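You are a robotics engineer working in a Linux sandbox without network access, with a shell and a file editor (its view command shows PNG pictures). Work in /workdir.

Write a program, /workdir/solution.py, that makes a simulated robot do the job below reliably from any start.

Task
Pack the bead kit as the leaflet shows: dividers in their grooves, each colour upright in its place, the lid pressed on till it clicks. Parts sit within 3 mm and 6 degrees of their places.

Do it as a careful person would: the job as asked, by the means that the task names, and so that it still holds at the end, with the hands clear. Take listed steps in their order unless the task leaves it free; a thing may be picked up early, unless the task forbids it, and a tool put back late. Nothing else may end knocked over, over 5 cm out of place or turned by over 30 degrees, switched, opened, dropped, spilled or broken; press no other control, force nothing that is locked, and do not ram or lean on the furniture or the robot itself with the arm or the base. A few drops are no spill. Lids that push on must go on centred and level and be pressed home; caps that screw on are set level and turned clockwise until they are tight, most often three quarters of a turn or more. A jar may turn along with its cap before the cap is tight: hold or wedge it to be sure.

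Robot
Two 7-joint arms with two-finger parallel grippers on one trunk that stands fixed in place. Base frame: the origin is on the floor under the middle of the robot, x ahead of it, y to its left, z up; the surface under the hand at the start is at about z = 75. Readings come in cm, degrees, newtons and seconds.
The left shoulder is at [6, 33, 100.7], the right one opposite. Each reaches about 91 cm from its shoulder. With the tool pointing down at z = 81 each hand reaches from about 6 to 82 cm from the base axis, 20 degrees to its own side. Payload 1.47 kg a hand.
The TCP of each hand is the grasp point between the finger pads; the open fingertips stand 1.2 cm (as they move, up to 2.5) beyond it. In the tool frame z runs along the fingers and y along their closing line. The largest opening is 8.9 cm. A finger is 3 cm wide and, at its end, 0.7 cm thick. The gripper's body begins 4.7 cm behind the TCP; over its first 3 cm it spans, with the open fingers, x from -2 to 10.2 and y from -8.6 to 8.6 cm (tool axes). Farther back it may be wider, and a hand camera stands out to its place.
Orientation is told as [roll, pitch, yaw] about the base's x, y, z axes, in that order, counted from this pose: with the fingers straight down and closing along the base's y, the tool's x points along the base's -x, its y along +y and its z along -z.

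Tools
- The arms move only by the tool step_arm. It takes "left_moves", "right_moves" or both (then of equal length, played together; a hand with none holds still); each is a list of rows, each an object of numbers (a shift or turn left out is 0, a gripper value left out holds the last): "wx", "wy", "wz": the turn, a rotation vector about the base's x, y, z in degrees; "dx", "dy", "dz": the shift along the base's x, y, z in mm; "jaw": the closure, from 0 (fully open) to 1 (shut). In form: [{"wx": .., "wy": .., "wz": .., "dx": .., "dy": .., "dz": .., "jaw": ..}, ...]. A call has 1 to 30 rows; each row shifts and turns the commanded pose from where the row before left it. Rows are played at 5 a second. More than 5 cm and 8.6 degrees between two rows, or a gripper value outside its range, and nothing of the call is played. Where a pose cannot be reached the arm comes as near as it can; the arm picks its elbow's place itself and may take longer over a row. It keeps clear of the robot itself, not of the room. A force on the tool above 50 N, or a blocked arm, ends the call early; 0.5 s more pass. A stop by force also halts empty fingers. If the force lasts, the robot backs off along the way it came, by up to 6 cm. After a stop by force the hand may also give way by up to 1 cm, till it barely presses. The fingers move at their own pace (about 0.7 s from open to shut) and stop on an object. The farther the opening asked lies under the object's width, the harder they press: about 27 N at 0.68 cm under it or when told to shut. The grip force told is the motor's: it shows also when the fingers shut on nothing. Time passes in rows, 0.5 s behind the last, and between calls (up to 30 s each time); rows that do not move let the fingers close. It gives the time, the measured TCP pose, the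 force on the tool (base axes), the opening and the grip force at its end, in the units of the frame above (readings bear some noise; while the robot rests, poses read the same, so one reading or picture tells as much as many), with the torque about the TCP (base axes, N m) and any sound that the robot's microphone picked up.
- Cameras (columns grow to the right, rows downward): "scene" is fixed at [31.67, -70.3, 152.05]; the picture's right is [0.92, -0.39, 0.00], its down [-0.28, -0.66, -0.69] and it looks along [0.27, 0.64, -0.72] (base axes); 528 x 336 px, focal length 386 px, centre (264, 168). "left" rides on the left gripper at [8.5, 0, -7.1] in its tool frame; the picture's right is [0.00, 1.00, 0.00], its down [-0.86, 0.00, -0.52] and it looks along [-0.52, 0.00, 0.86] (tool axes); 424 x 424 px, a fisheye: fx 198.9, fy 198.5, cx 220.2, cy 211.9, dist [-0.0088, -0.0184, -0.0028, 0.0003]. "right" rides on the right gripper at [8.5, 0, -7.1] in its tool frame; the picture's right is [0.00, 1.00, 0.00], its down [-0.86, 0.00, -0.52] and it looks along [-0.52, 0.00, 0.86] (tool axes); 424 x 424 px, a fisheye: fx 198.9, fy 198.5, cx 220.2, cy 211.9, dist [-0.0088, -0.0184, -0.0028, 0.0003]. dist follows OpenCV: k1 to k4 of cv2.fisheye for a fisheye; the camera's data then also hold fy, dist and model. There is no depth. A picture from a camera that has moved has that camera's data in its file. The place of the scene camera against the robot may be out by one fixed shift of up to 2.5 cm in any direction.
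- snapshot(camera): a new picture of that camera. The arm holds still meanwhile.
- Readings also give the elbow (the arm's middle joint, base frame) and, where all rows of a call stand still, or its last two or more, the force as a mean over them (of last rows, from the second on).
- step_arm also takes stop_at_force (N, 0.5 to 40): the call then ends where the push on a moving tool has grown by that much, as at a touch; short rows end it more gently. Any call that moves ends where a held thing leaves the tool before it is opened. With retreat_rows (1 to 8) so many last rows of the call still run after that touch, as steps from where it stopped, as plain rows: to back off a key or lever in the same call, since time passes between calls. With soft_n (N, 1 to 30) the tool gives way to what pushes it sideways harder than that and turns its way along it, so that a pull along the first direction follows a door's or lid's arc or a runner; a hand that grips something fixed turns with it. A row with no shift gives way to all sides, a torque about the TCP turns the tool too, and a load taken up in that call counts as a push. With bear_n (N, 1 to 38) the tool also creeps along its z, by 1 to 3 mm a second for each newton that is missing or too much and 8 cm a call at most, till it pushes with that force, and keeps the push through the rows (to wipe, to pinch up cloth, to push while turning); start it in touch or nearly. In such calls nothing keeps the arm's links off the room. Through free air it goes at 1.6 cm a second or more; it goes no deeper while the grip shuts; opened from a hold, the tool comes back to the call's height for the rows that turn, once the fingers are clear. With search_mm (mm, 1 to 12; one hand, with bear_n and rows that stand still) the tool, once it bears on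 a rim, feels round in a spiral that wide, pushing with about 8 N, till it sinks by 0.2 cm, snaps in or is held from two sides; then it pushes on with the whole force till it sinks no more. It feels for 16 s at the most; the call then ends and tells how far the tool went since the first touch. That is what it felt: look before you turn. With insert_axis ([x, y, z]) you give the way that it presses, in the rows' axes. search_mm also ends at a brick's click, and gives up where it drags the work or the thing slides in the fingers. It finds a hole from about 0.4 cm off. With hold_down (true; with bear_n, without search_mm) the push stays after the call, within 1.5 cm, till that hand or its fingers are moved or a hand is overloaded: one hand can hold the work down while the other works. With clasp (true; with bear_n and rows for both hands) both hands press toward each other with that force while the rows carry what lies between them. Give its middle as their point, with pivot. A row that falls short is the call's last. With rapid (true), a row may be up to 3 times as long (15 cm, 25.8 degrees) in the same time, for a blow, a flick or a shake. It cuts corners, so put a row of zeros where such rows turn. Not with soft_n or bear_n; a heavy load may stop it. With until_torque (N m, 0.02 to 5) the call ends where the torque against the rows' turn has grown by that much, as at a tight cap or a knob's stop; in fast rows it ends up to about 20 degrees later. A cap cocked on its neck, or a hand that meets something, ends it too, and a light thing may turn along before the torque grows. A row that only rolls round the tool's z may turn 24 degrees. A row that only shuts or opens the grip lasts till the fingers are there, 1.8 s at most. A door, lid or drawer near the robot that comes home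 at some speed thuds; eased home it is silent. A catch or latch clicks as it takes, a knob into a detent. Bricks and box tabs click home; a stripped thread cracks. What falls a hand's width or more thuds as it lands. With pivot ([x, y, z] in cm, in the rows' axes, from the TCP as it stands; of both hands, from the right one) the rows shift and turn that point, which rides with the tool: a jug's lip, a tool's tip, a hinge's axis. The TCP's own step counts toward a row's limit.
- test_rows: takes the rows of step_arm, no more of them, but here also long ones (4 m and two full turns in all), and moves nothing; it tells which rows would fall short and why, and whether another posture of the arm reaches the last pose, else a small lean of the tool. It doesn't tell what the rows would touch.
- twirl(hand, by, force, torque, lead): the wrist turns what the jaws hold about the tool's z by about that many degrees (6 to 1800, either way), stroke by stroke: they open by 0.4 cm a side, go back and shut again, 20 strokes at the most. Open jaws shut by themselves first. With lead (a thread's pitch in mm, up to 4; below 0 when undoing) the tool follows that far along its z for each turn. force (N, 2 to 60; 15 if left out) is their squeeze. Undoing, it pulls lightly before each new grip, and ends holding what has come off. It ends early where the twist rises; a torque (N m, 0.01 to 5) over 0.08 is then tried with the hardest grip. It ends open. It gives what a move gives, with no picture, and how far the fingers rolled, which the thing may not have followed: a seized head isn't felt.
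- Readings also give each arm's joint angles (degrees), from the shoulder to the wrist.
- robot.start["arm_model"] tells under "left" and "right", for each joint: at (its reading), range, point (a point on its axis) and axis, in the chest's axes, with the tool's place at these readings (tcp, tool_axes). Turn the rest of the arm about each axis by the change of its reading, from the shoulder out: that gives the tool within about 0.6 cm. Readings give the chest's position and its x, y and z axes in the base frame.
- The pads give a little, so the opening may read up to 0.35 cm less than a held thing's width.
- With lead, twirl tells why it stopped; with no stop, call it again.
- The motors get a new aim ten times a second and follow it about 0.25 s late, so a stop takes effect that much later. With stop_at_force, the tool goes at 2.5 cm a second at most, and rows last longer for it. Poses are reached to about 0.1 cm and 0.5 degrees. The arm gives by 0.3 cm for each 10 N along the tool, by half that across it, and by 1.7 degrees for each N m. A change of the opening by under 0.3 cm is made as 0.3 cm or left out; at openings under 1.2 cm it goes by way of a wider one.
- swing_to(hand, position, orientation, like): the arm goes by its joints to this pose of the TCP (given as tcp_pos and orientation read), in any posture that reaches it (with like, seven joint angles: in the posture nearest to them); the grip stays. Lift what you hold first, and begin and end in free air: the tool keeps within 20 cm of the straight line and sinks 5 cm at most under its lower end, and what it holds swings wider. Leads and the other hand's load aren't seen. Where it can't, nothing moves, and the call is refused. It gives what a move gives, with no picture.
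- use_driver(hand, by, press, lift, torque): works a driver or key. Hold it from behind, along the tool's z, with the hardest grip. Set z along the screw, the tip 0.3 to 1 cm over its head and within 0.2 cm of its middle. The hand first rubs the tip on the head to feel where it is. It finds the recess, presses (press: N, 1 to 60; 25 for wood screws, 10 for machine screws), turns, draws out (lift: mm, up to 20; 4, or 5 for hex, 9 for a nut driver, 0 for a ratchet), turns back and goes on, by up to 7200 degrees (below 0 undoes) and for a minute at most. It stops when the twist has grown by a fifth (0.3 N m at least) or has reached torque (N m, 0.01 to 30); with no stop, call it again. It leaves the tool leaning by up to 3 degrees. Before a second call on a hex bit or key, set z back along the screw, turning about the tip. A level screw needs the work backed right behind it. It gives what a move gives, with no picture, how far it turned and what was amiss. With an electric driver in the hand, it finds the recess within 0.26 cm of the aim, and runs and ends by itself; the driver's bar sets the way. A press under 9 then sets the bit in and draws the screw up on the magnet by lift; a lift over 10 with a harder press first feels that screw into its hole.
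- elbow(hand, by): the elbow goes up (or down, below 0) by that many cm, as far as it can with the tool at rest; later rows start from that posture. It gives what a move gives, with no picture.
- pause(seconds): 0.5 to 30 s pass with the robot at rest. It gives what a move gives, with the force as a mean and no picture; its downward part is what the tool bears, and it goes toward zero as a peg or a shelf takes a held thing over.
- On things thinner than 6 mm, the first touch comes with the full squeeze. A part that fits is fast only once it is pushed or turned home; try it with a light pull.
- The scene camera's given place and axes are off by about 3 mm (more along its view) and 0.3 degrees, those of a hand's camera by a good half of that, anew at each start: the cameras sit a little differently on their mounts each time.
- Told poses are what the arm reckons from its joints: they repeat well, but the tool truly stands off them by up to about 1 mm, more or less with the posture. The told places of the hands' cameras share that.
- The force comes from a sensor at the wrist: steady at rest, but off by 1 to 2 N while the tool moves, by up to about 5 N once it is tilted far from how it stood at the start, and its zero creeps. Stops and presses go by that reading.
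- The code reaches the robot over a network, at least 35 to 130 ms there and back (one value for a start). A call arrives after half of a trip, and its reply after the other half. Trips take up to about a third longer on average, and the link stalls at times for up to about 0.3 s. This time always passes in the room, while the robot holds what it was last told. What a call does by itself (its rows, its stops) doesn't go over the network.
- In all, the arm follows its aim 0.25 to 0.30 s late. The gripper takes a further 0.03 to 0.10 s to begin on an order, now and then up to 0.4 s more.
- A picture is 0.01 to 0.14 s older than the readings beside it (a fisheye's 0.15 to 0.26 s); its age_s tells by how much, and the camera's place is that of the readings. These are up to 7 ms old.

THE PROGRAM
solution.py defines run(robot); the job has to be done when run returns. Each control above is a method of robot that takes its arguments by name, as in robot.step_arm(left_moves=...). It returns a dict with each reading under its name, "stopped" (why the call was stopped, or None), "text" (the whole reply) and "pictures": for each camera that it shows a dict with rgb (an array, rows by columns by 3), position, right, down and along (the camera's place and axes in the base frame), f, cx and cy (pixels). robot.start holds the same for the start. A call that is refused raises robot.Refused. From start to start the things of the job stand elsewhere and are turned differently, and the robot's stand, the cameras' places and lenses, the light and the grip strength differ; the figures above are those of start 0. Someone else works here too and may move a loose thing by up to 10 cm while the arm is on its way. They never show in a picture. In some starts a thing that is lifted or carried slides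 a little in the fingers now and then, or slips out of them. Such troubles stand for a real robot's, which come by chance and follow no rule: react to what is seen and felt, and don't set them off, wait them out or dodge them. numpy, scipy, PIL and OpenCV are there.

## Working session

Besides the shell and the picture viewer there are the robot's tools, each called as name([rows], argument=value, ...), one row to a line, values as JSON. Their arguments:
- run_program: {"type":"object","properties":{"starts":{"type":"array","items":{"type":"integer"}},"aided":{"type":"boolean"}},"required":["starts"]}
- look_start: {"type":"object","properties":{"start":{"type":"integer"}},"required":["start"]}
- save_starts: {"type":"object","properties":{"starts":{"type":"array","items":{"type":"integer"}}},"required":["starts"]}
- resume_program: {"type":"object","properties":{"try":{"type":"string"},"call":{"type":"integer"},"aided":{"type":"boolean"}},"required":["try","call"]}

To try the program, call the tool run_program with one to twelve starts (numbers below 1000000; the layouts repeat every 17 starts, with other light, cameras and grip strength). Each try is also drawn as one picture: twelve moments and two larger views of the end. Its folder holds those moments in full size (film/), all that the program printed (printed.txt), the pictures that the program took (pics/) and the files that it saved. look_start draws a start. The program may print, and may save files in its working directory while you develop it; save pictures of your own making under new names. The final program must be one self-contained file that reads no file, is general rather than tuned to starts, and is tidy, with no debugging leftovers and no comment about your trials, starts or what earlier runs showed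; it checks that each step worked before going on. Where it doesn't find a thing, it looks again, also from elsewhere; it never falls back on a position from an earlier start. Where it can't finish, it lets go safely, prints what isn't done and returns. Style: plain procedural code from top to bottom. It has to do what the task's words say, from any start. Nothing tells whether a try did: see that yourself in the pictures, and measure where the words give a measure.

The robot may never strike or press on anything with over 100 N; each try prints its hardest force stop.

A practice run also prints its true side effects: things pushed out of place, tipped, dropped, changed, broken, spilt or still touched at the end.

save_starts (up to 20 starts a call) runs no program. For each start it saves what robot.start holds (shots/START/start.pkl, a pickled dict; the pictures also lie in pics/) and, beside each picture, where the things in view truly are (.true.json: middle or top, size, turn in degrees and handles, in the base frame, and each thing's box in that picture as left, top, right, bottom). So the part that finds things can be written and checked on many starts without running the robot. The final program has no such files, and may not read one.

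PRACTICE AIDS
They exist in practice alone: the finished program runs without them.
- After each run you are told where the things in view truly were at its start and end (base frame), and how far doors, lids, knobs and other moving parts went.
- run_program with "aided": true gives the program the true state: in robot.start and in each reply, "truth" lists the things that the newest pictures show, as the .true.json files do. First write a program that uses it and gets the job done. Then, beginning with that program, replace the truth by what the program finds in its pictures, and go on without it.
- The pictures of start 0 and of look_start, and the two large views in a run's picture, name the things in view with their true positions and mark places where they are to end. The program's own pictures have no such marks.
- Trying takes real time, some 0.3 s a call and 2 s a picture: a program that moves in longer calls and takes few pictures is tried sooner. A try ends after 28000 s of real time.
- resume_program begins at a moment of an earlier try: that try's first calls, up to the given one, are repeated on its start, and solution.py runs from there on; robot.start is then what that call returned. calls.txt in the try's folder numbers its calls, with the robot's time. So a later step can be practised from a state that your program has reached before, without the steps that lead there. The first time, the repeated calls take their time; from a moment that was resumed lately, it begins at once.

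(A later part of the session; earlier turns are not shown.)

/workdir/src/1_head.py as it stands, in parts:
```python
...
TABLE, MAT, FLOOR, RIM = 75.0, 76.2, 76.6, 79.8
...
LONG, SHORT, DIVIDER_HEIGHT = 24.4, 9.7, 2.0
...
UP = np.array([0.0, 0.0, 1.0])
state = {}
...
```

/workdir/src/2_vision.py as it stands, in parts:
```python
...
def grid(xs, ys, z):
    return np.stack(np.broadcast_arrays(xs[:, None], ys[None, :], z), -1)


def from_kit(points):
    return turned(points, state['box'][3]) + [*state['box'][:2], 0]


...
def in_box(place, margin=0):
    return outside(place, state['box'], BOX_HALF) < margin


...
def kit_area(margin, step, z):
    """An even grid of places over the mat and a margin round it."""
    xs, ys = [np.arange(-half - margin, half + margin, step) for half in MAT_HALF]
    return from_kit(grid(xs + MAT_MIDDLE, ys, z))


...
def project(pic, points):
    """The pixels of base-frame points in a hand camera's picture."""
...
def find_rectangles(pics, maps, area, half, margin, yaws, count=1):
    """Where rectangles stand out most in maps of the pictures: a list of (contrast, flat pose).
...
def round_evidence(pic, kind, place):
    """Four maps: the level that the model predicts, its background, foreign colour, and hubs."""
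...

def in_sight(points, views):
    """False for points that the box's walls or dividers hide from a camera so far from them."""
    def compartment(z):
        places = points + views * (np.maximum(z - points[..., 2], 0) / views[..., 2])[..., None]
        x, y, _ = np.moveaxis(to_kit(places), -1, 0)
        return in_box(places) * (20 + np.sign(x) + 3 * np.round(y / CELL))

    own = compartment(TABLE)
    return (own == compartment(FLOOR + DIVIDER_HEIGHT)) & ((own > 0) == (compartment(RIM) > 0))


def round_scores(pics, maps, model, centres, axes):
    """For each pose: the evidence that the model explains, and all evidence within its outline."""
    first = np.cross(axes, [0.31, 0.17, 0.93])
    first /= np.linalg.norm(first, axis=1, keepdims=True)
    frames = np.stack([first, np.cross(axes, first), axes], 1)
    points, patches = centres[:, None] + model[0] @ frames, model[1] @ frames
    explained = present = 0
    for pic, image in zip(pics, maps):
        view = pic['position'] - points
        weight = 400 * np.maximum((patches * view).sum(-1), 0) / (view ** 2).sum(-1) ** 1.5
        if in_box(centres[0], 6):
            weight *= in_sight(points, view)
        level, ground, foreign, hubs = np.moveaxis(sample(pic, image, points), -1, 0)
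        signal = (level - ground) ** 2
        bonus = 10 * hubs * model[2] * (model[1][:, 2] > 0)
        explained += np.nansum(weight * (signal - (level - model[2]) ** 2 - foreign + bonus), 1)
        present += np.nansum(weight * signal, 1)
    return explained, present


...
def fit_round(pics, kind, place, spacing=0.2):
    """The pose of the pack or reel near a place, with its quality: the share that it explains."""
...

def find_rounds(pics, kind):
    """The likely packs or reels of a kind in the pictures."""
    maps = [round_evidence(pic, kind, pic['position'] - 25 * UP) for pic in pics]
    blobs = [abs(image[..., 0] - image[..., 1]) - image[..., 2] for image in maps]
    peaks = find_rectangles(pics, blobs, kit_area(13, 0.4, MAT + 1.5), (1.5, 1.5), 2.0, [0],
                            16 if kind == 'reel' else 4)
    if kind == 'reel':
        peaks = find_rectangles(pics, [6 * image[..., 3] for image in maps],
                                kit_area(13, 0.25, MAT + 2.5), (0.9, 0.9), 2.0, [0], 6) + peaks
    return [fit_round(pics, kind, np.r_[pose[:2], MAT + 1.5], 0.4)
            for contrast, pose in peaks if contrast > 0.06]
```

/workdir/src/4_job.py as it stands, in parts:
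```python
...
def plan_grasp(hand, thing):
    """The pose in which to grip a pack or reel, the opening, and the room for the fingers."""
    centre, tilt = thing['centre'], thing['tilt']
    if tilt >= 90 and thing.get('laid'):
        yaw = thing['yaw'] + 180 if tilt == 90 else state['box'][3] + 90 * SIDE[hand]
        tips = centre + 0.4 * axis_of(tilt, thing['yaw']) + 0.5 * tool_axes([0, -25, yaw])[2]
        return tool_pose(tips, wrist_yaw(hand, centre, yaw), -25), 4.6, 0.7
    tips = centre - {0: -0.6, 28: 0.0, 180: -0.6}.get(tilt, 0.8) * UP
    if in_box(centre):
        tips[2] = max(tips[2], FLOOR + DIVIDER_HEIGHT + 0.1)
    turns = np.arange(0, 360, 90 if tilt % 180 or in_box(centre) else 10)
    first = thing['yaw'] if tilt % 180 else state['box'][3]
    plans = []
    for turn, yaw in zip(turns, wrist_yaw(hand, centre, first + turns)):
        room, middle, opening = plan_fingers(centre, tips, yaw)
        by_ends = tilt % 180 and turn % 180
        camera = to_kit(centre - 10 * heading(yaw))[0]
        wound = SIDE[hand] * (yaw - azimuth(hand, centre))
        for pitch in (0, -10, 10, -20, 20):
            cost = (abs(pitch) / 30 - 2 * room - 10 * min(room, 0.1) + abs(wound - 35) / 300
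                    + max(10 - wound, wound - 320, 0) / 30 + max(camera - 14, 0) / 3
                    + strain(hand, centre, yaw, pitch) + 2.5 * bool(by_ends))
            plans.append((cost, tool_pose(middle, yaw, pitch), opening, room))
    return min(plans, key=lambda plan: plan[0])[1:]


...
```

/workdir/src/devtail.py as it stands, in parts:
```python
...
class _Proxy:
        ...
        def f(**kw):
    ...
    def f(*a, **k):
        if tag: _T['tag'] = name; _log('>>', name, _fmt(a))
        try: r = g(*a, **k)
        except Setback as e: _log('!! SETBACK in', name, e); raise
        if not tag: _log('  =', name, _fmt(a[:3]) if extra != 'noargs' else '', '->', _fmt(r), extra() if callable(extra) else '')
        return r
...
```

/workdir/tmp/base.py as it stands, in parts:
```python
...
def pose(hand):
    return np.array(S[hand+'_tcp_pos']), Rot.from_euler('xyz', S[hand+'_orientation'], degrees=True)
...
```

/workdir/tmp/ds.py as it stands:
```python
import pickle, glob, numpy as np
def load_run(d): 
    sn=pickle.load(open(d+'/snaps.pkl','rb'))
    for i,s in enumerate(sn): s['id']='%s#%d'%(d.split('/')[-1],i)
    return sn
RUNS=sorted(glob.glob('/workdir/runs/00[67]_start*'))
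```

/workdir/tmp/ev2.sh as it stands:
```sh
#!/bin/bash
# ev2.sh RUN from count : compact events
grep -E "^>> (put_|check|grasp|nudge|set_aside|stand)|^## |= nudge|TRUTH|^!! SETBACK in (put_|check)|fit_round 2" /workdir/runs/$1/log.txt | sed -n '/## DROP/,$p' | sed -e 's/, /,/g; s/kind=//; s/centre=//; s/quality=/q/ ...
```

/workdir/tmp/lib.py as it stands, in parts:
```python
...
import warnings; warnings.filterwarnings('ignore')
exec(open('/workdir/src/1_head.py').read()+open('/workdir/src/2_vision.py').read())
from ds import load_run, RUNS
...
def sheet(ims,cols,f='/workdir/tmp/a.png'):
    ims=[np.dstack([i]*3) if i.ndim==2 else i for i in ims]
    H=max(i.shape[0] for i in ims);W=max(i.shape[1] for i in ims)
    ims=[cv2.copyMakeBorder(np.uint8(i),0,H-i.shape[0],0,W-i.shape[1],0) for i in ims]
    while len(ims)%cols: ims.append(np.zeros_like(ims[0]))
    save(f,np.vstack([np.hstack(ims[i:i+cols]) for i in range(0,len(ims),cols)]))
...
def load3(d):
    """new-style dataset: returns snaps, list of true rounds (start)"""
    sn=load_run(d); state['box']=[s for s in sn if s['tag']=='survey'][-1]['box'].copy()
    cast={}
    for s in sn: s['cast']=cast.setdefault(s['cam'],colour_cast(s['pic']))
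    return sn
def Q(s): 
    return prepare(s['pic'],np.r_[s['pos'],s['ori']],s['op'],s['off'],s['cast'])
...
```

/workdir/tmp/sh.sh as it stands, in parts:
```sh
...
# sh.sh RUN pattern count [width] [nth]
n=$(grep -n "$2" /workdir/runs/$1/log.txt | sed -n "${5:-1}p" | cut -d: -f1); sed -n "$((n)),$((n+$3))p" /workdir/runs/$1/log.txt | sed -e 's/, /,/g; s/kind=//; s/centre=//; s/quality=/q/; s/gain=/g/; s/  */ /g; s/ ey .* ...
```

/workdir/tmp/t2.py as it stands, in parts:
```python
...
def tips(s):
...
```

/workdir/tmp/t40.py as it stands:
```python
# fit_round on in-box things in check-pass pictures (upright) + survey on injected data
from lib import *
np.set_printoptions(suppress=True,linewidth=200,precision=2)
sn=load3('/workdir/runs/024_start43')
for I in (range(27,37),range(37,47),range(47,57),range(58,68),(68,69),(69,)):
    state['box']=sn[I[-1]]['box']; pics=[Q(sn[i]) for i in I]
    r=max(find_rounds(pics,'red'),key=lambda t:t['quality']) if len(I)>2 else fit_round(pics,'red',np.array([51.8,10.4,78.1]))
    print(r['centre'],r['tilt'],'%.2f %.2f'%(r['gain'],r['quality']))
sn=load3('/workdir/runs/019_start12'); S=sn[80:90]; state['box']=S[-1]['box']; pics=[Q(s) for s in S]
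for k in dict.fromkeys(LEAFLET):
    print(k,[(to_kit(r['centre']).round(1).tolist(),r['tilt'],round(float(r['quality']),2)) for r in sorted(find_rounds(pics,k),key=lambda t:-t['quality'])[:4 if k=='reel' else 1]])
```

run_program(starts=[43,44,45], aided=true)

```text
start 43: the program ran to its end; ended at 1471 s after 752 calls; force stops 0; side effects: none; picture: runs/025_start43/film.png
truly, at the start (base frame, cm): long divider middle [58.5, 0.0, 77.2], turned -90.0 degrees; short divider middle [52.0, 18.5, 77.2], turned 0.0 degrees; short divider middle [52.0, 22.5, 77.2], turned 0.0 degrees; short divider middle [52.0, 26.5, 77.2], turned 0.0 degrees; short divider middle [52.0, 30.5, 77.2], turned 0.0 degrees; pony bead pack middle [55.5, -35.1, 77.7], turned 95.0 degrees; pony bead pack middle [36.2, 28.0, 77.7], turned -74.0 degrees; pony bead pack middle [46.9, -18.8, 77.7], turned 173.0 degrees; pony bead pack middle [32.7, 34.0, 77.7], turned 62.0 degrees; elastic cord reel middle [40.5, -27.1, 77.7], turned -149.0 degrees; elastic cord reel middle [30.4, 20.6, 77.7], turned -18.0 degrees; pony bead pack middle [57.6, 34.8, 77.7], turned 51.0 degrees; pony bead pack middle [42.0, -18.5, 77.7], turned -90.0 degrees; pony bead pack middle [36.4, -21.2, 77.7], turned -19.0 degrees; pony bead pack middle [63.8, -29.1, 76.5], turned 115.0 degrees; bead kit lid middle [35.8, 0.0, 78.0], turned -90.0 degrees
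truly, at the end (base frame, cm): long divider middle [49.0, 0.1, 77.6], turned -90.0 degrees; short divider middle [49.0, 7.5, 77.6], turned 0.0 degrees; short divider middle [49.0, 2.5, 77.6], turned 0.0 degrees; short divider middle [49.1, -2.4, 77.6], turned 0.0 degrees; short divider middle [49.1, -7.2, 77.6], turned 0.0 degrees; pony bead pack middle [51.4, 9.8, 78.1], turned -127.0 degrees; pony bead pack middle [51.4, 5.0, 78.1], turned -88.0 degrees; pony bead pack middle [51.4, -9.5, 78.2], turned -109.0 degrees; elastic cord reel middle [40.5, -27.0, 77.7], turned -149.0 degrees; elastic cord reel middle [30.4, 20.7, 77.7], turned -18.0 degrees; pony bead pack middle [57.6, 34.9, 77.7], turned 51.0 degrees; pony bead pack middle [42.0, -18.4, 77.7], turned -90.0 degrees; pony bead pack middle [36.4, -21.1, 77.7], turned -19.0 degrees; pony bead pack middle [63.8, -29.1, 76.5], turned 115.0 degrees; bead kit lid middle [35.8, 0.1, 78.0], turned -90.0 degrees; pink t-shirt middle [62.5, -53.8, 77.6], its own corners (two of the hem, then the upper outer ends) [[57.0, -56.1, 75.6], [59.6, -51.4, 75.2], [63.4, -57.1, 75.1], [62.4, -39.2, 75.7]], the middle of its top edge [66.5, -50.0, 75.2], 20% lying open
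cell 1 (red): it is not where it was.
cell 1 (red): injected drop.
cell 2 (orange): injected drop.
cell 3 (yellow): injected drop.
cell 3 (yellow): the fingers missed it.
cell 3 (yellow): the fingers missed it.
cell 3 (yellow): the fingers missed it.
cell 3 (yellow): the fingers missed it.
cell 3 (yellow): the fingers missed it.
Not done: cell 3 (yellow), cell 4 (green), cell 5 (reel), cell 6 (reel), cell 7 (pink), cell 8 (purple), cell 9 (blue), cell 10 (teal), check of cell 10, check of cell 5, check of cell 4, check of cell 9, check of cell 8, check of cell 3, check of cell 2, check of cell 7, check of cell 6, check of cell 1, lid
elbow 36.3 time 1471 pics 176

start 44: the program ran to its end; ended at 1502 s after 670 calls; force stops 0; side effects: none; picture: runs/025_start44/film.png
truly, at the start (base frame, cm): long divider middle [63.5, -10.0, 77.2], turned -90.0 degrees; short divider middle [57.0, 8.5, 77.2], turned 0.0 degrees; short divider middle [57.0, 12.5, 77.2], turned 0.0 degrees; short divider middle [57.0, 16.5, 77.2], turned 0.0 degrees; short divider middle [57.0, 20.5, 77.2], turned 0.0 degrees; pony bead pack middle [64.0, -44.3, 77.7], turned 124.0 degrees; pony bead pack middle [45.2, 22.5, 77.7], turned 112.0 degrees; pony bead pack middle [56.9, -28.6, 77.7], turned 7.0 degrees; pony bead pack middle [60.5, 25.1, 77.7], turned -6.0 degrees; elastic cord reel middle [37.5, -31.4, 77.7], turned -129.0 degrees; elastic cord reel middle [36.0, 17.0, 77.7], turned -1.0 degrees; pony bead pack middle [54.0, 28.4, 76.5], turned -71.0 degrees; pony bead pack middle [52.0, -29.1, 77.7], turned -81.0 degrees; pony bead pack middle [44.3, -42.7, 77.7], turned 53.0 degrees; pony bead pack middle [65.4, -25.5, 77.7], turned 13.0 degrees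; bead kit lid middle [40.8, -10.0, 78.0], turned -90.0 degrees
truly, at the end (base frame, cm): long divider middle [53.9, -10.0, 77.6], turned -90.0 degrees; short divider middle [53.9, -2.7, 77.6], turned 0.0 degrees; short divider middle [53.9, -7.6, 77.6], turned 0.0 degrees; short divider middle [53.9, -12.5, 77.6], turned 0.0 degrees; short divider middle [53.9, -17.3, 77.6], turned 0.0 degrees; pony bead pack middle [56.2, -0.4, 78.1], turned 130.0 degrees; pony bead pack middle [56.3, -5.0, 78.1], turned 93.0 degrees; pony bead pack middle [56.3, -10.0, 78.1], turned 32.0 degrees; pony bead pack middle [57.1, -2.4, 81.1], turned -15.0 degrees; elastic cord reel middle [37.5, -31.4, 77.7], turned -129.0 degrees; elastic cord reel middle [36.0, 17.0, 77.7], turned -1.0 degrees; pony bead pack middle [54.0, 28.4, 76.5], turned -71.0 degrees; pony bead pack middle [52.0, -29.1, 77.7], turned -81.0 degrees; pony bead pack middle [44.3, -42.7, 77.7], turned 53.0 degrees; pony bead pack middle [65.4, -25.5, 77.7], turned 13.0 degrees; bead kit lid middle [40.8, -10.0, 78.0], turned -90.0 degrees
cell 1 (red): injected drop.
cell 2 (orange): injected drop.
cell 3 (yellow): injected drop.
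cell 4 (green): injected drop.
cell 4 (green): it is nowhere to be seen.
cell 4 (green): it is nowhere to be seen.
cell 4 (green): it is nowhere to be seen.
cell 4 (green): it is nowhere to be seen.
cell 4 (green): it is nowhere to be seen.
Not done: cell 4 (green), cell 5 (reel), cell 6 (reel), cell 7 (pink), cell 8 (purple), cell 9 (blue), cell 10 (teal), check of cell 10, check of cell 5, check of cell 4, check of cell 9, check of cell 8, check of cell 3, check of cell 2, check of cell 7, check of cell 6, check of cell 1, lid
elbow 44.9 time 1502 pics 194

start 45: the program ran to its end; ended at 1525 s after 684 calls; force stops 0; side effects: none; picture: runs/025_start45/film.png
truly, at the start (base frame, cm): long divider middle [73.5, 10.0, 77.2], turned -90.0 degrees; short divider middle [67.0, 28.5, 77.2], turned 0.0 degrees; short divider middle [67.0, 32.5, 77.2], turned 0.0 degrees; short divider middle [67.0, 36.5, 77.2], turned 0.0 degrees; short divider middle [67.0, 40.5, 77.2], turned 0.0 degrees; pony bead pack middle [75.7, -21.5, 77.7], turned 9.0 degrees; pony bead pack middle [62.2, 45.9, 77.7], turned -127.0 degrees; pony bead pack middle [50.3, -8.7, 77.7], turned 17.0 degrees; pony bead pack middle [45.7, 28.2, 77.7], turned -128.0 degrees; elastic cord reel middle [59.1, -23.5, 77.7], turned 123.0 degrees; elastic cord reel middle [57.0, 40.1, 77.7], turned 163.0 degrees; pony bead pack middle [75.8, 43.1, 77.7], turned 68.0 degrees; pony bead pack middle [62.2, -8.4, 77.7], turned 28.0 degrees; pony bead pack middle [48.4, -19.0, 77.7], turned 174.0 degrees; pony bead pack middle [75.2, -11.2, 77.7], turned 90.0 degrees; bead kit lid middle [47.4, 9.9, 78.0], turned -88.0 degrees
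truly, at the end (base frame, cm): long divider middle [64.0, 10.1, 77.6], turned -90.0 degrees; short divider middle [63.9, 17.4, 77.6], turned 0.0 degrees; short divider middle [64.0, 12.5, 77.6], turned 0.0 degrees; short divider middle [63.9, 7.6, 77.6], turned 0.0 degrees; short divider middle [63.9, 2.7, 77.6], turned 0.0 degrees; pony bead pack middle [66.4, 19.9, 78.1], turned -117.0 degrees; pony bead pack middle [66.7, 14.3, 78.1], turned 173.0 degrees; pony bead pack middle [50.3, -8.7, 77.7], turned 17.0 degrees; pony bead pack middle [45.7, 28.2, 77.7], turned -128.0 degrees; elastic cord reel middle [59.1, -23.5, 77.7], turned 122.0 degrees; elastic cord reel middle [57.0, 40.1, 77.7], turned 163.0 degrees; pony bead pack middle [75.8, 43.1, 77.7], turned 68.0 degrees; pony bead pack middle [62.2, -8.4, 77.7], turned 28.0 degrees; pony bead pack middle [48.4, -19.0, 77.7], turned 174.0 degrees; pony bead pack middle [75.2, -11.2, 77.7], turned 90.0 degrees; bead kit lid middle [47.4, 9.9, 78.0], turned -88.0 degrees
cell 1 (red): injected drop.
cell 2 (orange): injected drop.
cell 2 (orange): it is nowhere to be seen.
cell 2 (orange): it is nowhere to be seen.
cell 2 (orange): it is nowhere to be seen.
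cell 2 (orange): it is nowhere to be seen.
cell 2 (orange): it is nowhere to be seen.
Not done: cell 2 (orange), cell 3 (yellow), cell 4 (green), cell 5 (reel), cell 6 (reel), cell 7 (pink), cell 8 (purple), cell 9 (blue), cell 10 (teal), check of cell 10, check of cell 5, check of cell 4, check of cell 9, check of cell 8, check of cell 3, check of cell 2, check of cell 7, check of cell 6, check of cell 1, lid
elbow 42.3 time 1525 pics 205
```

```bash
cd /workdir; cd tmp; for r in 43 44 45; do echo == $r; ./ev2.sh 025_start$r 1 60 | sed 's/| [a-z]* divider[^|]*//g' | cut -c1-200 | head -26; done
```

```text
== 43
## DROP at [ 3.79 -0.93 85.36]
!! put_round injected drop
>> put_round (0) | pack [51.5,0.8,78.2] 91.0 90
 {red [51.68 0.71 78.2 ] tilt=90 yaw=183.20 g9.43 q0.75} [6.85 5.87 5.85 9.44 7.85] GRASP ASIDE | pack [39.9,18.8,77.8] -180.0 90
 {red [39.81 18.82 77.8 ] tilt=90 yaw=272.80 g17.93 q0.94} [12.49 10.75 12.48 17.93 12.3 ] GRASP ASIDE | pack [39.8,19.2,77.7] -119.0 0
 {red [39.7 19.16 77.7 ] tilt=0 yaw=-0.65 g18.52 q0.93} [18.52 14.75 13.54 15.47 12.33] GRASP
>> stand_in_cell (left,0) | pack [51.5,9.8,82.4] -129.0 0 | pack [51.4,9.8,78.1] -127.0 0 NUDGE
>> put_round (1)
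 {orange [36.05 27.95 77.7 ] tilt=0 yaw=24.40 g19.64 q0.92} [19.66 15.64 14.3 16.61 13.72] GRASP
## DROP at [-1.47 10.8 85.37]
!! put_round injected drop
>> put_round (1) | pack [46.2,9.5,78.2] 18.0 90
 {orange [46.41 9.46 78.2 ] tilt=90 yaw=283.13 g5.40 q0.69} [0.95 2.01 3.32 5.44 4.49] GRASP ASIDE | pack [39.7,19.0,77.8] 0.0 90
 {orange [39.62 19.03 77.8 ] tilt=90 yaw=271.45 g17.98 q0.94} [12.86 11.41 12.44 17.98 12.48] GRASP ASIDE | pack [39.7,19.4,77.7] -78.0 0
 {orange [39.55 19.33 77.7 ] tilt=0 yaw=8.04 g18.60 q0.93} [18.62 14.89 13.66 15.73 12.54] GRASP
>> stand_in_cell (left,1) | pack [51.4,4.9,82.4] -88.0 0 | pack [51.5,4.8,78.1] -88.0 0 NUDGE
>> put_round (2)
 {yellow [ 46.87 -18.8 77.7 ] tilt=0 yaw=17.05 g18.45 q0.90} [18.5 14.64 13.41 15.41 13.26] GRASP
## DROP at [ 0.31 -8.72 85.27]
!! put_round injected drop
>> put_round (2) | pack [51.3,-10.7,78.2] -90.0 90
 {yellow [ 51.4 -11.05 78.2 ] tilt=90 yaw=3.52 g5.52 q0.73} [-0.03 0.77 2.69 5.61 2.58] GRASP NUDGE | pack [51.4,-10.2,78.2] -90.0 90
 {yellow [ 51.36 -10.54 78.2 ] tilt=90 yaw=3.12 g6.77 q0.80} [1.26 1.78 3.43 6.83 3.66] GRASP NUDGE | pack [51.1,-9.7,78.2] -90.0 90
 {yellow [51.08 -9.9 78.2 ] tilt=90 yaw=1.03 g6.43 q0.81} [0.94 1.72 3.13 6.55 4.18] GRASP
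!! put_round the fingers missed it
== 44
## DROP at [ 2.99 6.93 85.47]
!! put_round injected drop
>> put_round (0) | pack [56.1,-0.9,78.1] 130.0 0 NUDGE | pack [56.3,-0.3,78.1] 130.0 0
>> put_round (1)
 {orange [45.13 22.47 77.7 ] tilt=0 yaw=25.37 g19.98 q0.94} [19.98 15.92 14.5 16.7 13.7 ] GRASP
## DROP at [ 2.38 5.18 85.49]
!! put_round injected drop
>> put_round (1) | pack [56.4,-5.5,78.1] 93.0 0 NUDGE | pack [56.3,-5.2,78.1] 93.0 0 NUDGE | pack [56.3,-5.0,78.1] 93.0 0
>> put_round (2)
 {yellow [ 56.69 -28.5 77.7 ] tilt=0 yaw=22.05 g17.85 q0.93} [17.87 14.3 13.04 15.01 12.27] GRASP
## DROP at [ 2.51 -0.28 85.49]
!! put_round injected drop
>> put_round (2) | pack [56.6,-10.2,78.1] 32.0 0 NUDGE | pack [56.3,-10.0,78.1] 32.0 0
>> put_round (3)
 {green [60.45 25.07 77.7 ] tilt=0 yaw=22.40 g19.41 q0.95} [19.42 18.1 16.43 16.06 12.96] GRASP
## DROP at [ 3.81 8.34 85.33]
!! put_round injected drop
>> put_round (3) | pack [57.1,-2.4,81.1] -15.0 0
!! put_round it is nowhere to be seen
>> put_round (3)
!! put_round it is nowhere to be seen
>> put_round (3)
!! put_round it is nowhere to be seen
>> put_round (3)
!! put_round it is nowhere to be seen
>> put_round (3)
== 45
## DROP at [ 0.43 3.67 85.41]
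!! put_round injected drop
>> put_round (0) | pack [66.3,15.5,78.2] 93.0 90
 {red [66.42 15.4 78.2 ] tilt=90 yaw=4.31 g6.68 q0.69} [3.04 3.78 5.05 6.75 5.87] GRASP ASIDE | pack [56.6,27.9,77.8] -1.0 90
 {red [56.66 27.9 77.8 ] tilt=90 yaw=268.97 g17.89 q0.95} [12.49 10.71 12.1 17.91 12.43] GRASP ASIDE | pack [56.6,28.4,77.7] -86.0 0
 {red [56.65 28.3 77.7 ] tilt=0 yaw=-1.70 g18.37 q0.94} [18.38 14.7 13.46 15.47 12.25] GRASP
>> stand_in_cell (left,0) | pack [66.5,19.7,82.3] -116.0 0 | pack [66.4,19.8,78.1] -117.0 0 NUDGE
>> put_round (1)
 {orange [62.31 45.76 77.7 ] tilt=0 yaw=19.98 g19.27 q0.94} [19.29 17.93 16.5 16.07 13.1 ] GRASP
## DROP at [ 1.93 8.62 85.44]
!! put_round injected drop
>> put_round (1) | pack [66.7,14.3,78.1] 173.0 180
!! put_round it is nowhere to be seen
>> put_round (1)
!! put_round it is nowhere to be seen
>> put_round (1)
!! put_round it is nowhere to be seen
>> put_round (1)
!! put_round it is nowhere to be seen
>> put_round (1)
!! put_round it is nowhere to be seen
```

```bash
cd /workdir/tmp; n=$(grep -n "fingers missed" ../runs/025_start43/log.txt | head -1 | cut -d: -f1); sed -n "$((n-12)),$((n))p" ../runs/025_start43/log.txt | sed -e 's/, /,/g; s/  */ /g; s/ ey .* j7 [-0-9.]*//' | cut -c1-120; grep "plan_grasp" ../runs/025_start43/log.txt | tail -12 | uniq | cut -c1-100; grep -B2 "fingers missed" ../runs/025_start43/log.txt | grep "op " | sed -e 's/, /,/g; s/  */ /g; s/ ey .* j7 [-0-9.]*//'; cat > t41.py <<'E'
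from lib import *
np.set_printoptions(suppress=True,linewidth=200,precision=2)
ims=[]
for d,k,c in (('025_start45','orange',[66.7,14.3,78.1]),('025_start44','green',[57.1,-2.4,81.1])):
    sn=load3('/workdir/runs/'+d); S=[s for s in sn if s['tag']=='survey'][-10:]; state['box']=S[-1]['box']; pics=[Q(s) for s in S]; c=np.array(c)
    r=fit_round(pics,k,c,.4); print(r,np.array([f[0] for f in state['fits']]))
    for pic in sorted(pics,key=lambda p:np.linalg.norm(p['position']-c))[:4]:
        px=tuple(map(float,project(pic,c))); ev=np.nan_to_num(round_evidence(pic,k,c))
        for im in (pic['rgb'],np.uint8(255*ev[...,[0,2,3]])): ims.append(cv2.resize(cv2.getRectSubPix(im,(60,60),px),None,fx=3,fy=3,interpolation=cv2.INTER_CUBIC))
sheet(ims,8)
E
python t41.py
```

```text
 = fit_round 1 {kind=yellow centre=[51.06 -9.84 78.2 ] tilt=90 yaw=-1.43 gain=4.79 quality=0.94} [1.45 1.53 2.07 5.01 3.
 = plan_grasp -> ([51.08 -9.58 81.16 0. 0. 1.03],3.95,0.04) 
>> grasp_round (right,{kind=yellow centre=[51.08 -9.9 78.2 ] tilt=90 yaw=1.03 gain=6.43 quality=0.81})
 = plan_grasp -> ([51.08 -9.58 81.16 0. 0. 1.03],3.95,0.04) 
 992 r [51.05,-9.39,84.94] [0.1,-0.1,1.2] F [-0.4,-0.1,0.0] op 3.9 
 993 r [51.06,-9.4,84.94] [0.1,-0.1,1.1] F [-0.1,0.0,0.2] op 3.9 
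>> feel_in (right,[51.08 -9.58 81.16 0. 0. 1.03],2.60,0.55,0)
 994 r [51.11,-9.58,84.54] [-0.3,0.3,1.1] F [-0.1,-0.2,0.2] op 3.9 
 995 r [51.07,-9.56,84.16] [0.1,-0.1,1.1] F [-0.2,-0.1,-0.1] op 3.9 
 996 r [51.09,-9.54,83.71] [0.1,-0.1,1.1] F [-0.3,-0.1,-0.1] op 3.9 
 999 r [51.09,-9.57,81.46] [0.0,-0.1,1.1] F [-0.5,0.1,0.3] op 3.9 TOUCH 
 1000 r [51.24,-9.35,82.17] [0.3,-0.3,1.2] F [-2.8,-0.1,12.5] op 0.0 
!! SETBACK in grasp_round the fingers missed it
  = plan_grasp  -> ([ 51.4   -9.27  81.16   0.     0.   -11.8 ], 3.65, 0.06) 
  = plan_grasp  -> ([ 51.47  -9.25  81.16   0.     0.   -23.43], 3.35, -0.04) 
  = plan_grasp  -> ([ 51.09  -9.11  81.16   0.     0.   -17.91], 3.75, 0.08) 
  = plan_grasp  -> ([ 51.4   -9.46  81.16   0.     0.   -19.88], 3.35, -0.12) 
  = plan_grasp  -> ([ 51.41  -9.34  81.16   0.     0.   -21.98], 3.30, -0.00) 
  = plan_grasp  -> ([ 50.98  -9.07  81.16   0.     0.   -19.01], 3.75, 0.10) 
 999 r [51.09,-9.57,81.46] [0.0,-0.1,1.1] F [-0.5,0.1,0.3] op 3.9 TOUCH 
 1000 r [51.24,-9.35,82.17] [0.3,-0.3,1.2] F [-2.8,-0.1,12.5] op 0.0 
 1090 r [51.15,-9.21,81.45] [0.2,-0.3,-5.8] F [-0.5,0.0,0.5] op 4.03 TOUCH 
 1091 r [51.32,-9.12,82.21] [0.4,-0.5,-5.7] F [-2.2,-1.5,11.9] op 0.0 
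 1176 r [51.3,-9.2,81.48] [-0.1,0.0,-17.6] F [-0.4,-0.4,1.0] op 3.58 TOUCH 
 1178 r [51.55,-9.15,82.19] [0.1,-0.3,-17.6] F [-1.4,-1.5,10.8] op 0.0 
 1289 r [51.06,-9.08,81.48] [-0.1,-0.1,-17.9] F [-0.7,-0.4,1.1] op 3.71 TOUCH 
 1290 r [51.36,-9.2,82.19] [-0.1,-0.1,-18.1] F [-2.1,-5.0,11.8] op 0.0 
 1462 r [50.9,-9.01,81.42] [-0.2,0.2,-18.9] F [-0.7,-0.1,0.6] op 3.71 TOUCH 
 1464 r [51.26,-9.17,82.19] [-0.1,-0.3,-19.0] F [-0.7,-4.3,12.2] op 0.0 
{'kind': 'orange', 'centre': array([66.52, 14.07, 78.1 ]), 'tilt': 180, 'yaw': np.float64(-3.415405112263982), 'gain': np.float64(1.5923113290892328), 'quality': np.float64(0.3169133594766338)} [-3.72 -2.21 -0.67  0.34  1.43]
{'kind': 'green', 'centre': array([57.13, -2.32, 81.12]), 'tilt': 0, 'yaw': np.float64(16.29939223323462), 'gain': np.float64(14.117908668980977), 'quality': np.float64(0.7210857950110026)} [14.12 10.54  9.83 12.17  7.94]
```

View /workdir/tmp/a.png

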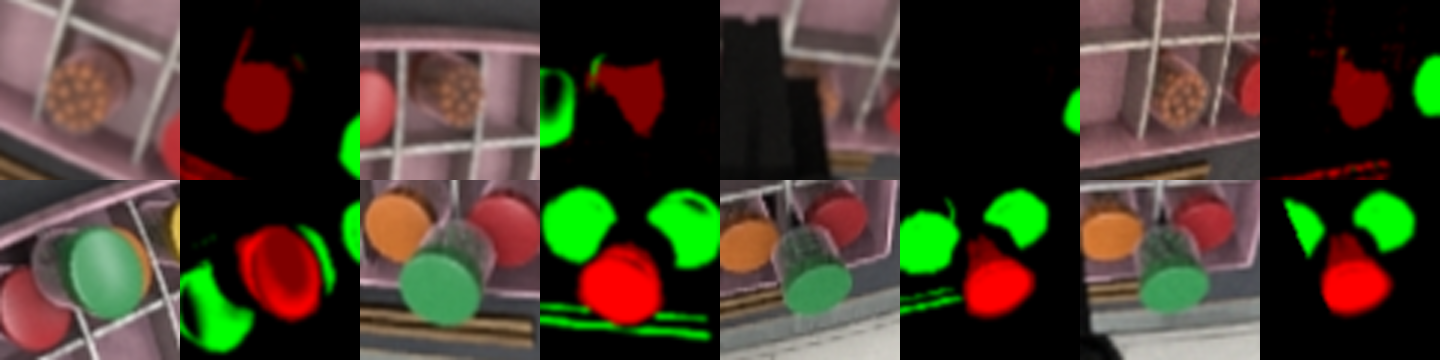

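```bash
cd /workdir; python - <<'E'
p='src/2_vision.py'; s=open(p).read()
old=s[s.index("def in_sight("):s.index("def round_scores(")]
new='''def in_sight(points, views):
    """False for points behind the box's walls or in the gloom between its dividers."""
    height = points[..., 2]
    at_rim = points + views * (np.maximum(RIM - height, 0) / views[..., 2])[..., None]
    return np.where(in_box(points), in_box(at_rim) & (height > FLOOR + 1.7), ~in_box(at_rim))


'''
s=s.replace(old,new)
old=s[s.index("def find_rounds("):]
new='''def find_rounds(pics, kind):
    """The likely packs or reels of a kind in the pictures, on the table or on top of the box."""
    maps = [round_evidence(pic, kind, pic['position'] - 25 * UP) for pic in pics]
    blobs = [abs(image[..., 0] - image[..., 1]) - image[..., 2] for image in maps]
    over_box = from_kit(grid(np.arange(-9, 9, 0.4), np.arange(-16, 16, 0.4), RIM + 1.3))
    peaks = find_rectangles(pics, blobs, kit_area(13, 0.4, MAT + 1.5), (1.5, 1.5), 2.0, [0],
                            16 if kind == 'reel' else 4)
    peaks += find_rectangles(pics, blobs, over_box, (1.5, 1.5), 2.0, [0], 2)
    places = [pose[:3] for contrast, pose in peaks if contrast > 0.06]
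    if kind == 'reel':
        peaks = find_rectangles(pics, [image[..., 3] for image in maps], kit_area(13, 0.25, MAT + 2.5),
                                (0.9, 0.9), 2.0, [0], 6)
        places += [pose[:3] - UP for contrast, pose in peaks if contrast > 0.01]
    return [fit_round(pics, kind, place, 0.4) for place in places]
'''
s=s.replace(old,new)
open(p,'w').write(s)
p='src/4_job.py'; s=open(p).read()
s=s.replace('''    if in_box(centre):
        tips[2] = max(tips[2], FLOOR + DIVIDER_HEIGHT + 0.1)
    turns = np.arange(0, 360, 90 if tilt % 180 or in_box(centre) else 10)
''','''    sunk = in_box(centre) and tips[2] < FLOOR + DIVIDER_HEIGHT + 0.3
    if sunk:
        tips[2] = FLOOR + DIVIDER_HEIGHT + 0.1
    turns = np.arange(0, 360, {28: 180, 58: 180, 90: 90}.get(tilt, 10))
''').replace('''        by_ends = tilt % 180 and turn % 180
''','''        awkward = tilt == 90 and (turn % 180 == 0) == sunk
''').replace("2.5 * bool(by_ends))","2.5 * awkward)")
open(p,'w').write(s)
E
cd tmp; python t40.py; cat > t42.py <<'E'
from lib import *
np.set_printoptions(suppress=True,linewidth=200,precision=2)
for d,k in (('025_start45','orange'),('025_start44','green'),('025_start43','yellow')):
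    sn=load3('/workdir/runs/'+d); A=[s for s in sn if s['tag']=='survey']
    for j in (0,1,2):
        S=A[len(A)-10*j-10:len(A)-10*j]; state['box']=S[-1]['box']; pics=[Q(s) for s in S]
        print(k,[(r['centre'].round(1).tolist(),r['tilt'],round(float(r['quality']),2)) for r in sorted(find_rounds(pics,k),key=lambda t:-t['quality'])[:3]])
E
python t42.py
```

```text
[51.4  10.25 78.86] 180 5.54 0.58
[51.55 10.13 78.1 ] 180 5.35 0.49
[51.16 10.1  78.86] 180 5.72 0.65
[51.48 10.27 78.87] 180 5.75 0.60
[51.64 10.08 78.1 ] 180 3.54 0.51
[51.74  9.5  78.97] 180 2.61 0.62
red [([2.6, 9.8, 78.1], 0, 0.8)]
orange [([2.5, 4.9, 78.1], 0, 0.84)]
yellow [([2.5, -0.1, 78.1], 0, 0.86)]
green [([2.4, -4.9, 78.1], 0, 0.81)]
reel [([-2.4, 9.6, 78.1], 0, 0.88), ([-2.4, 9.6, 78.1], 0, 0.88), ([-2.4, 9.6, 78.1], 0, 0.87), ([2.3, -9.7, 78.1], 0, 0.74)]
pink [([-2.4, 4.9, 78.1], 0, 0.87)]
purple [([-2.5, -0.0, 78.1], 0, 0.89)]
blue [([-2.4, -4.9, 78.1], 0, 0.86)]
teal [([-2.7, -9.8, 78.1], 0, 0.77)]
orange [([66.7, 14.2, 78.1], 180, 0.69), ([67.3, 15.0, 79.2], 180, 0.04), ([65.5, 14.5, 78.1], 180, -0.13)]
orange [([66.8, 14.2, 78.1], 180, 0.73), ([66.1, 14.0, 78.1], 180, 0.15), ([73.7, 10.0, 77.7], 180, -0.64)]
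orange [([66.7, 14.2, 78.1], 180, 0.68), ([65.5, 14.1, 78.1], 180, -0.08), ([67.5, 15.4, 79.1], 180, -0.11)]
green [([57.1, -2.3, 81.1], 0, 0.72), ([58.4, -2.0, 80.0], 0, 0.08), ([59.3, -3.0, 79.1], 180, -0.03)]
green [([57.1, -2.3, 81.2], 0, 0.77), ([57.3, -2.3, 80.9], 0, 0.32), ([59.2, -7.2, 77.7], 180, -1.66)]
green [([57.2, -2.3, 81.2], 0, 0.76), ([59.2, -2.0, 79.1], 180, -0.07), ([59.5, -5.0, 77.7], 180, -0.21)]
yellow [([51.4, -9.5, 78.2], 90, 0.68), ([51.3, -9.5, 78.2], 90, 0.68), ([29.2, 32.3, 76.5], 180, -4.78)]
yellow [([51.3, -9.4, 78.2], 90, 0.66), ([51.2, -9.6, 78.2], 90, 0.61), ([55.4, 8.1, 77.7], 180, -3.79)]
yellow [([51.4, -9.4, 78.2], 90, 0.7), ([51.3, -9.5, 78.2], 90, 0.53), ([28.6, 32.4, 76.5], 180, -4.58)]
```

```bash
cd /workdir; ls; wc -l src/*; cat tmp/build.sh
```

```text
__pycache__
aided.py
pics
runs
shots
solution.py
src
src_v1
start0
tmp
   47 src/1_head.py
  454 src/2_vision.py
  248 src/3_motion.py
  495 src/4_job.py
   90 src/devtail.py
 1334 total
#!/bin/bash
# build.sh [final | inject WHAT]
cd /workdir
cat src/[1-9]_*.py > solution.py
[ "$1" = final ] || sed "s/^_INJECT = ''/_INJECT = '$2'/" src/devtail.py >> solution.py
python -m py_compile solution.py && wc -l solution.py
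```

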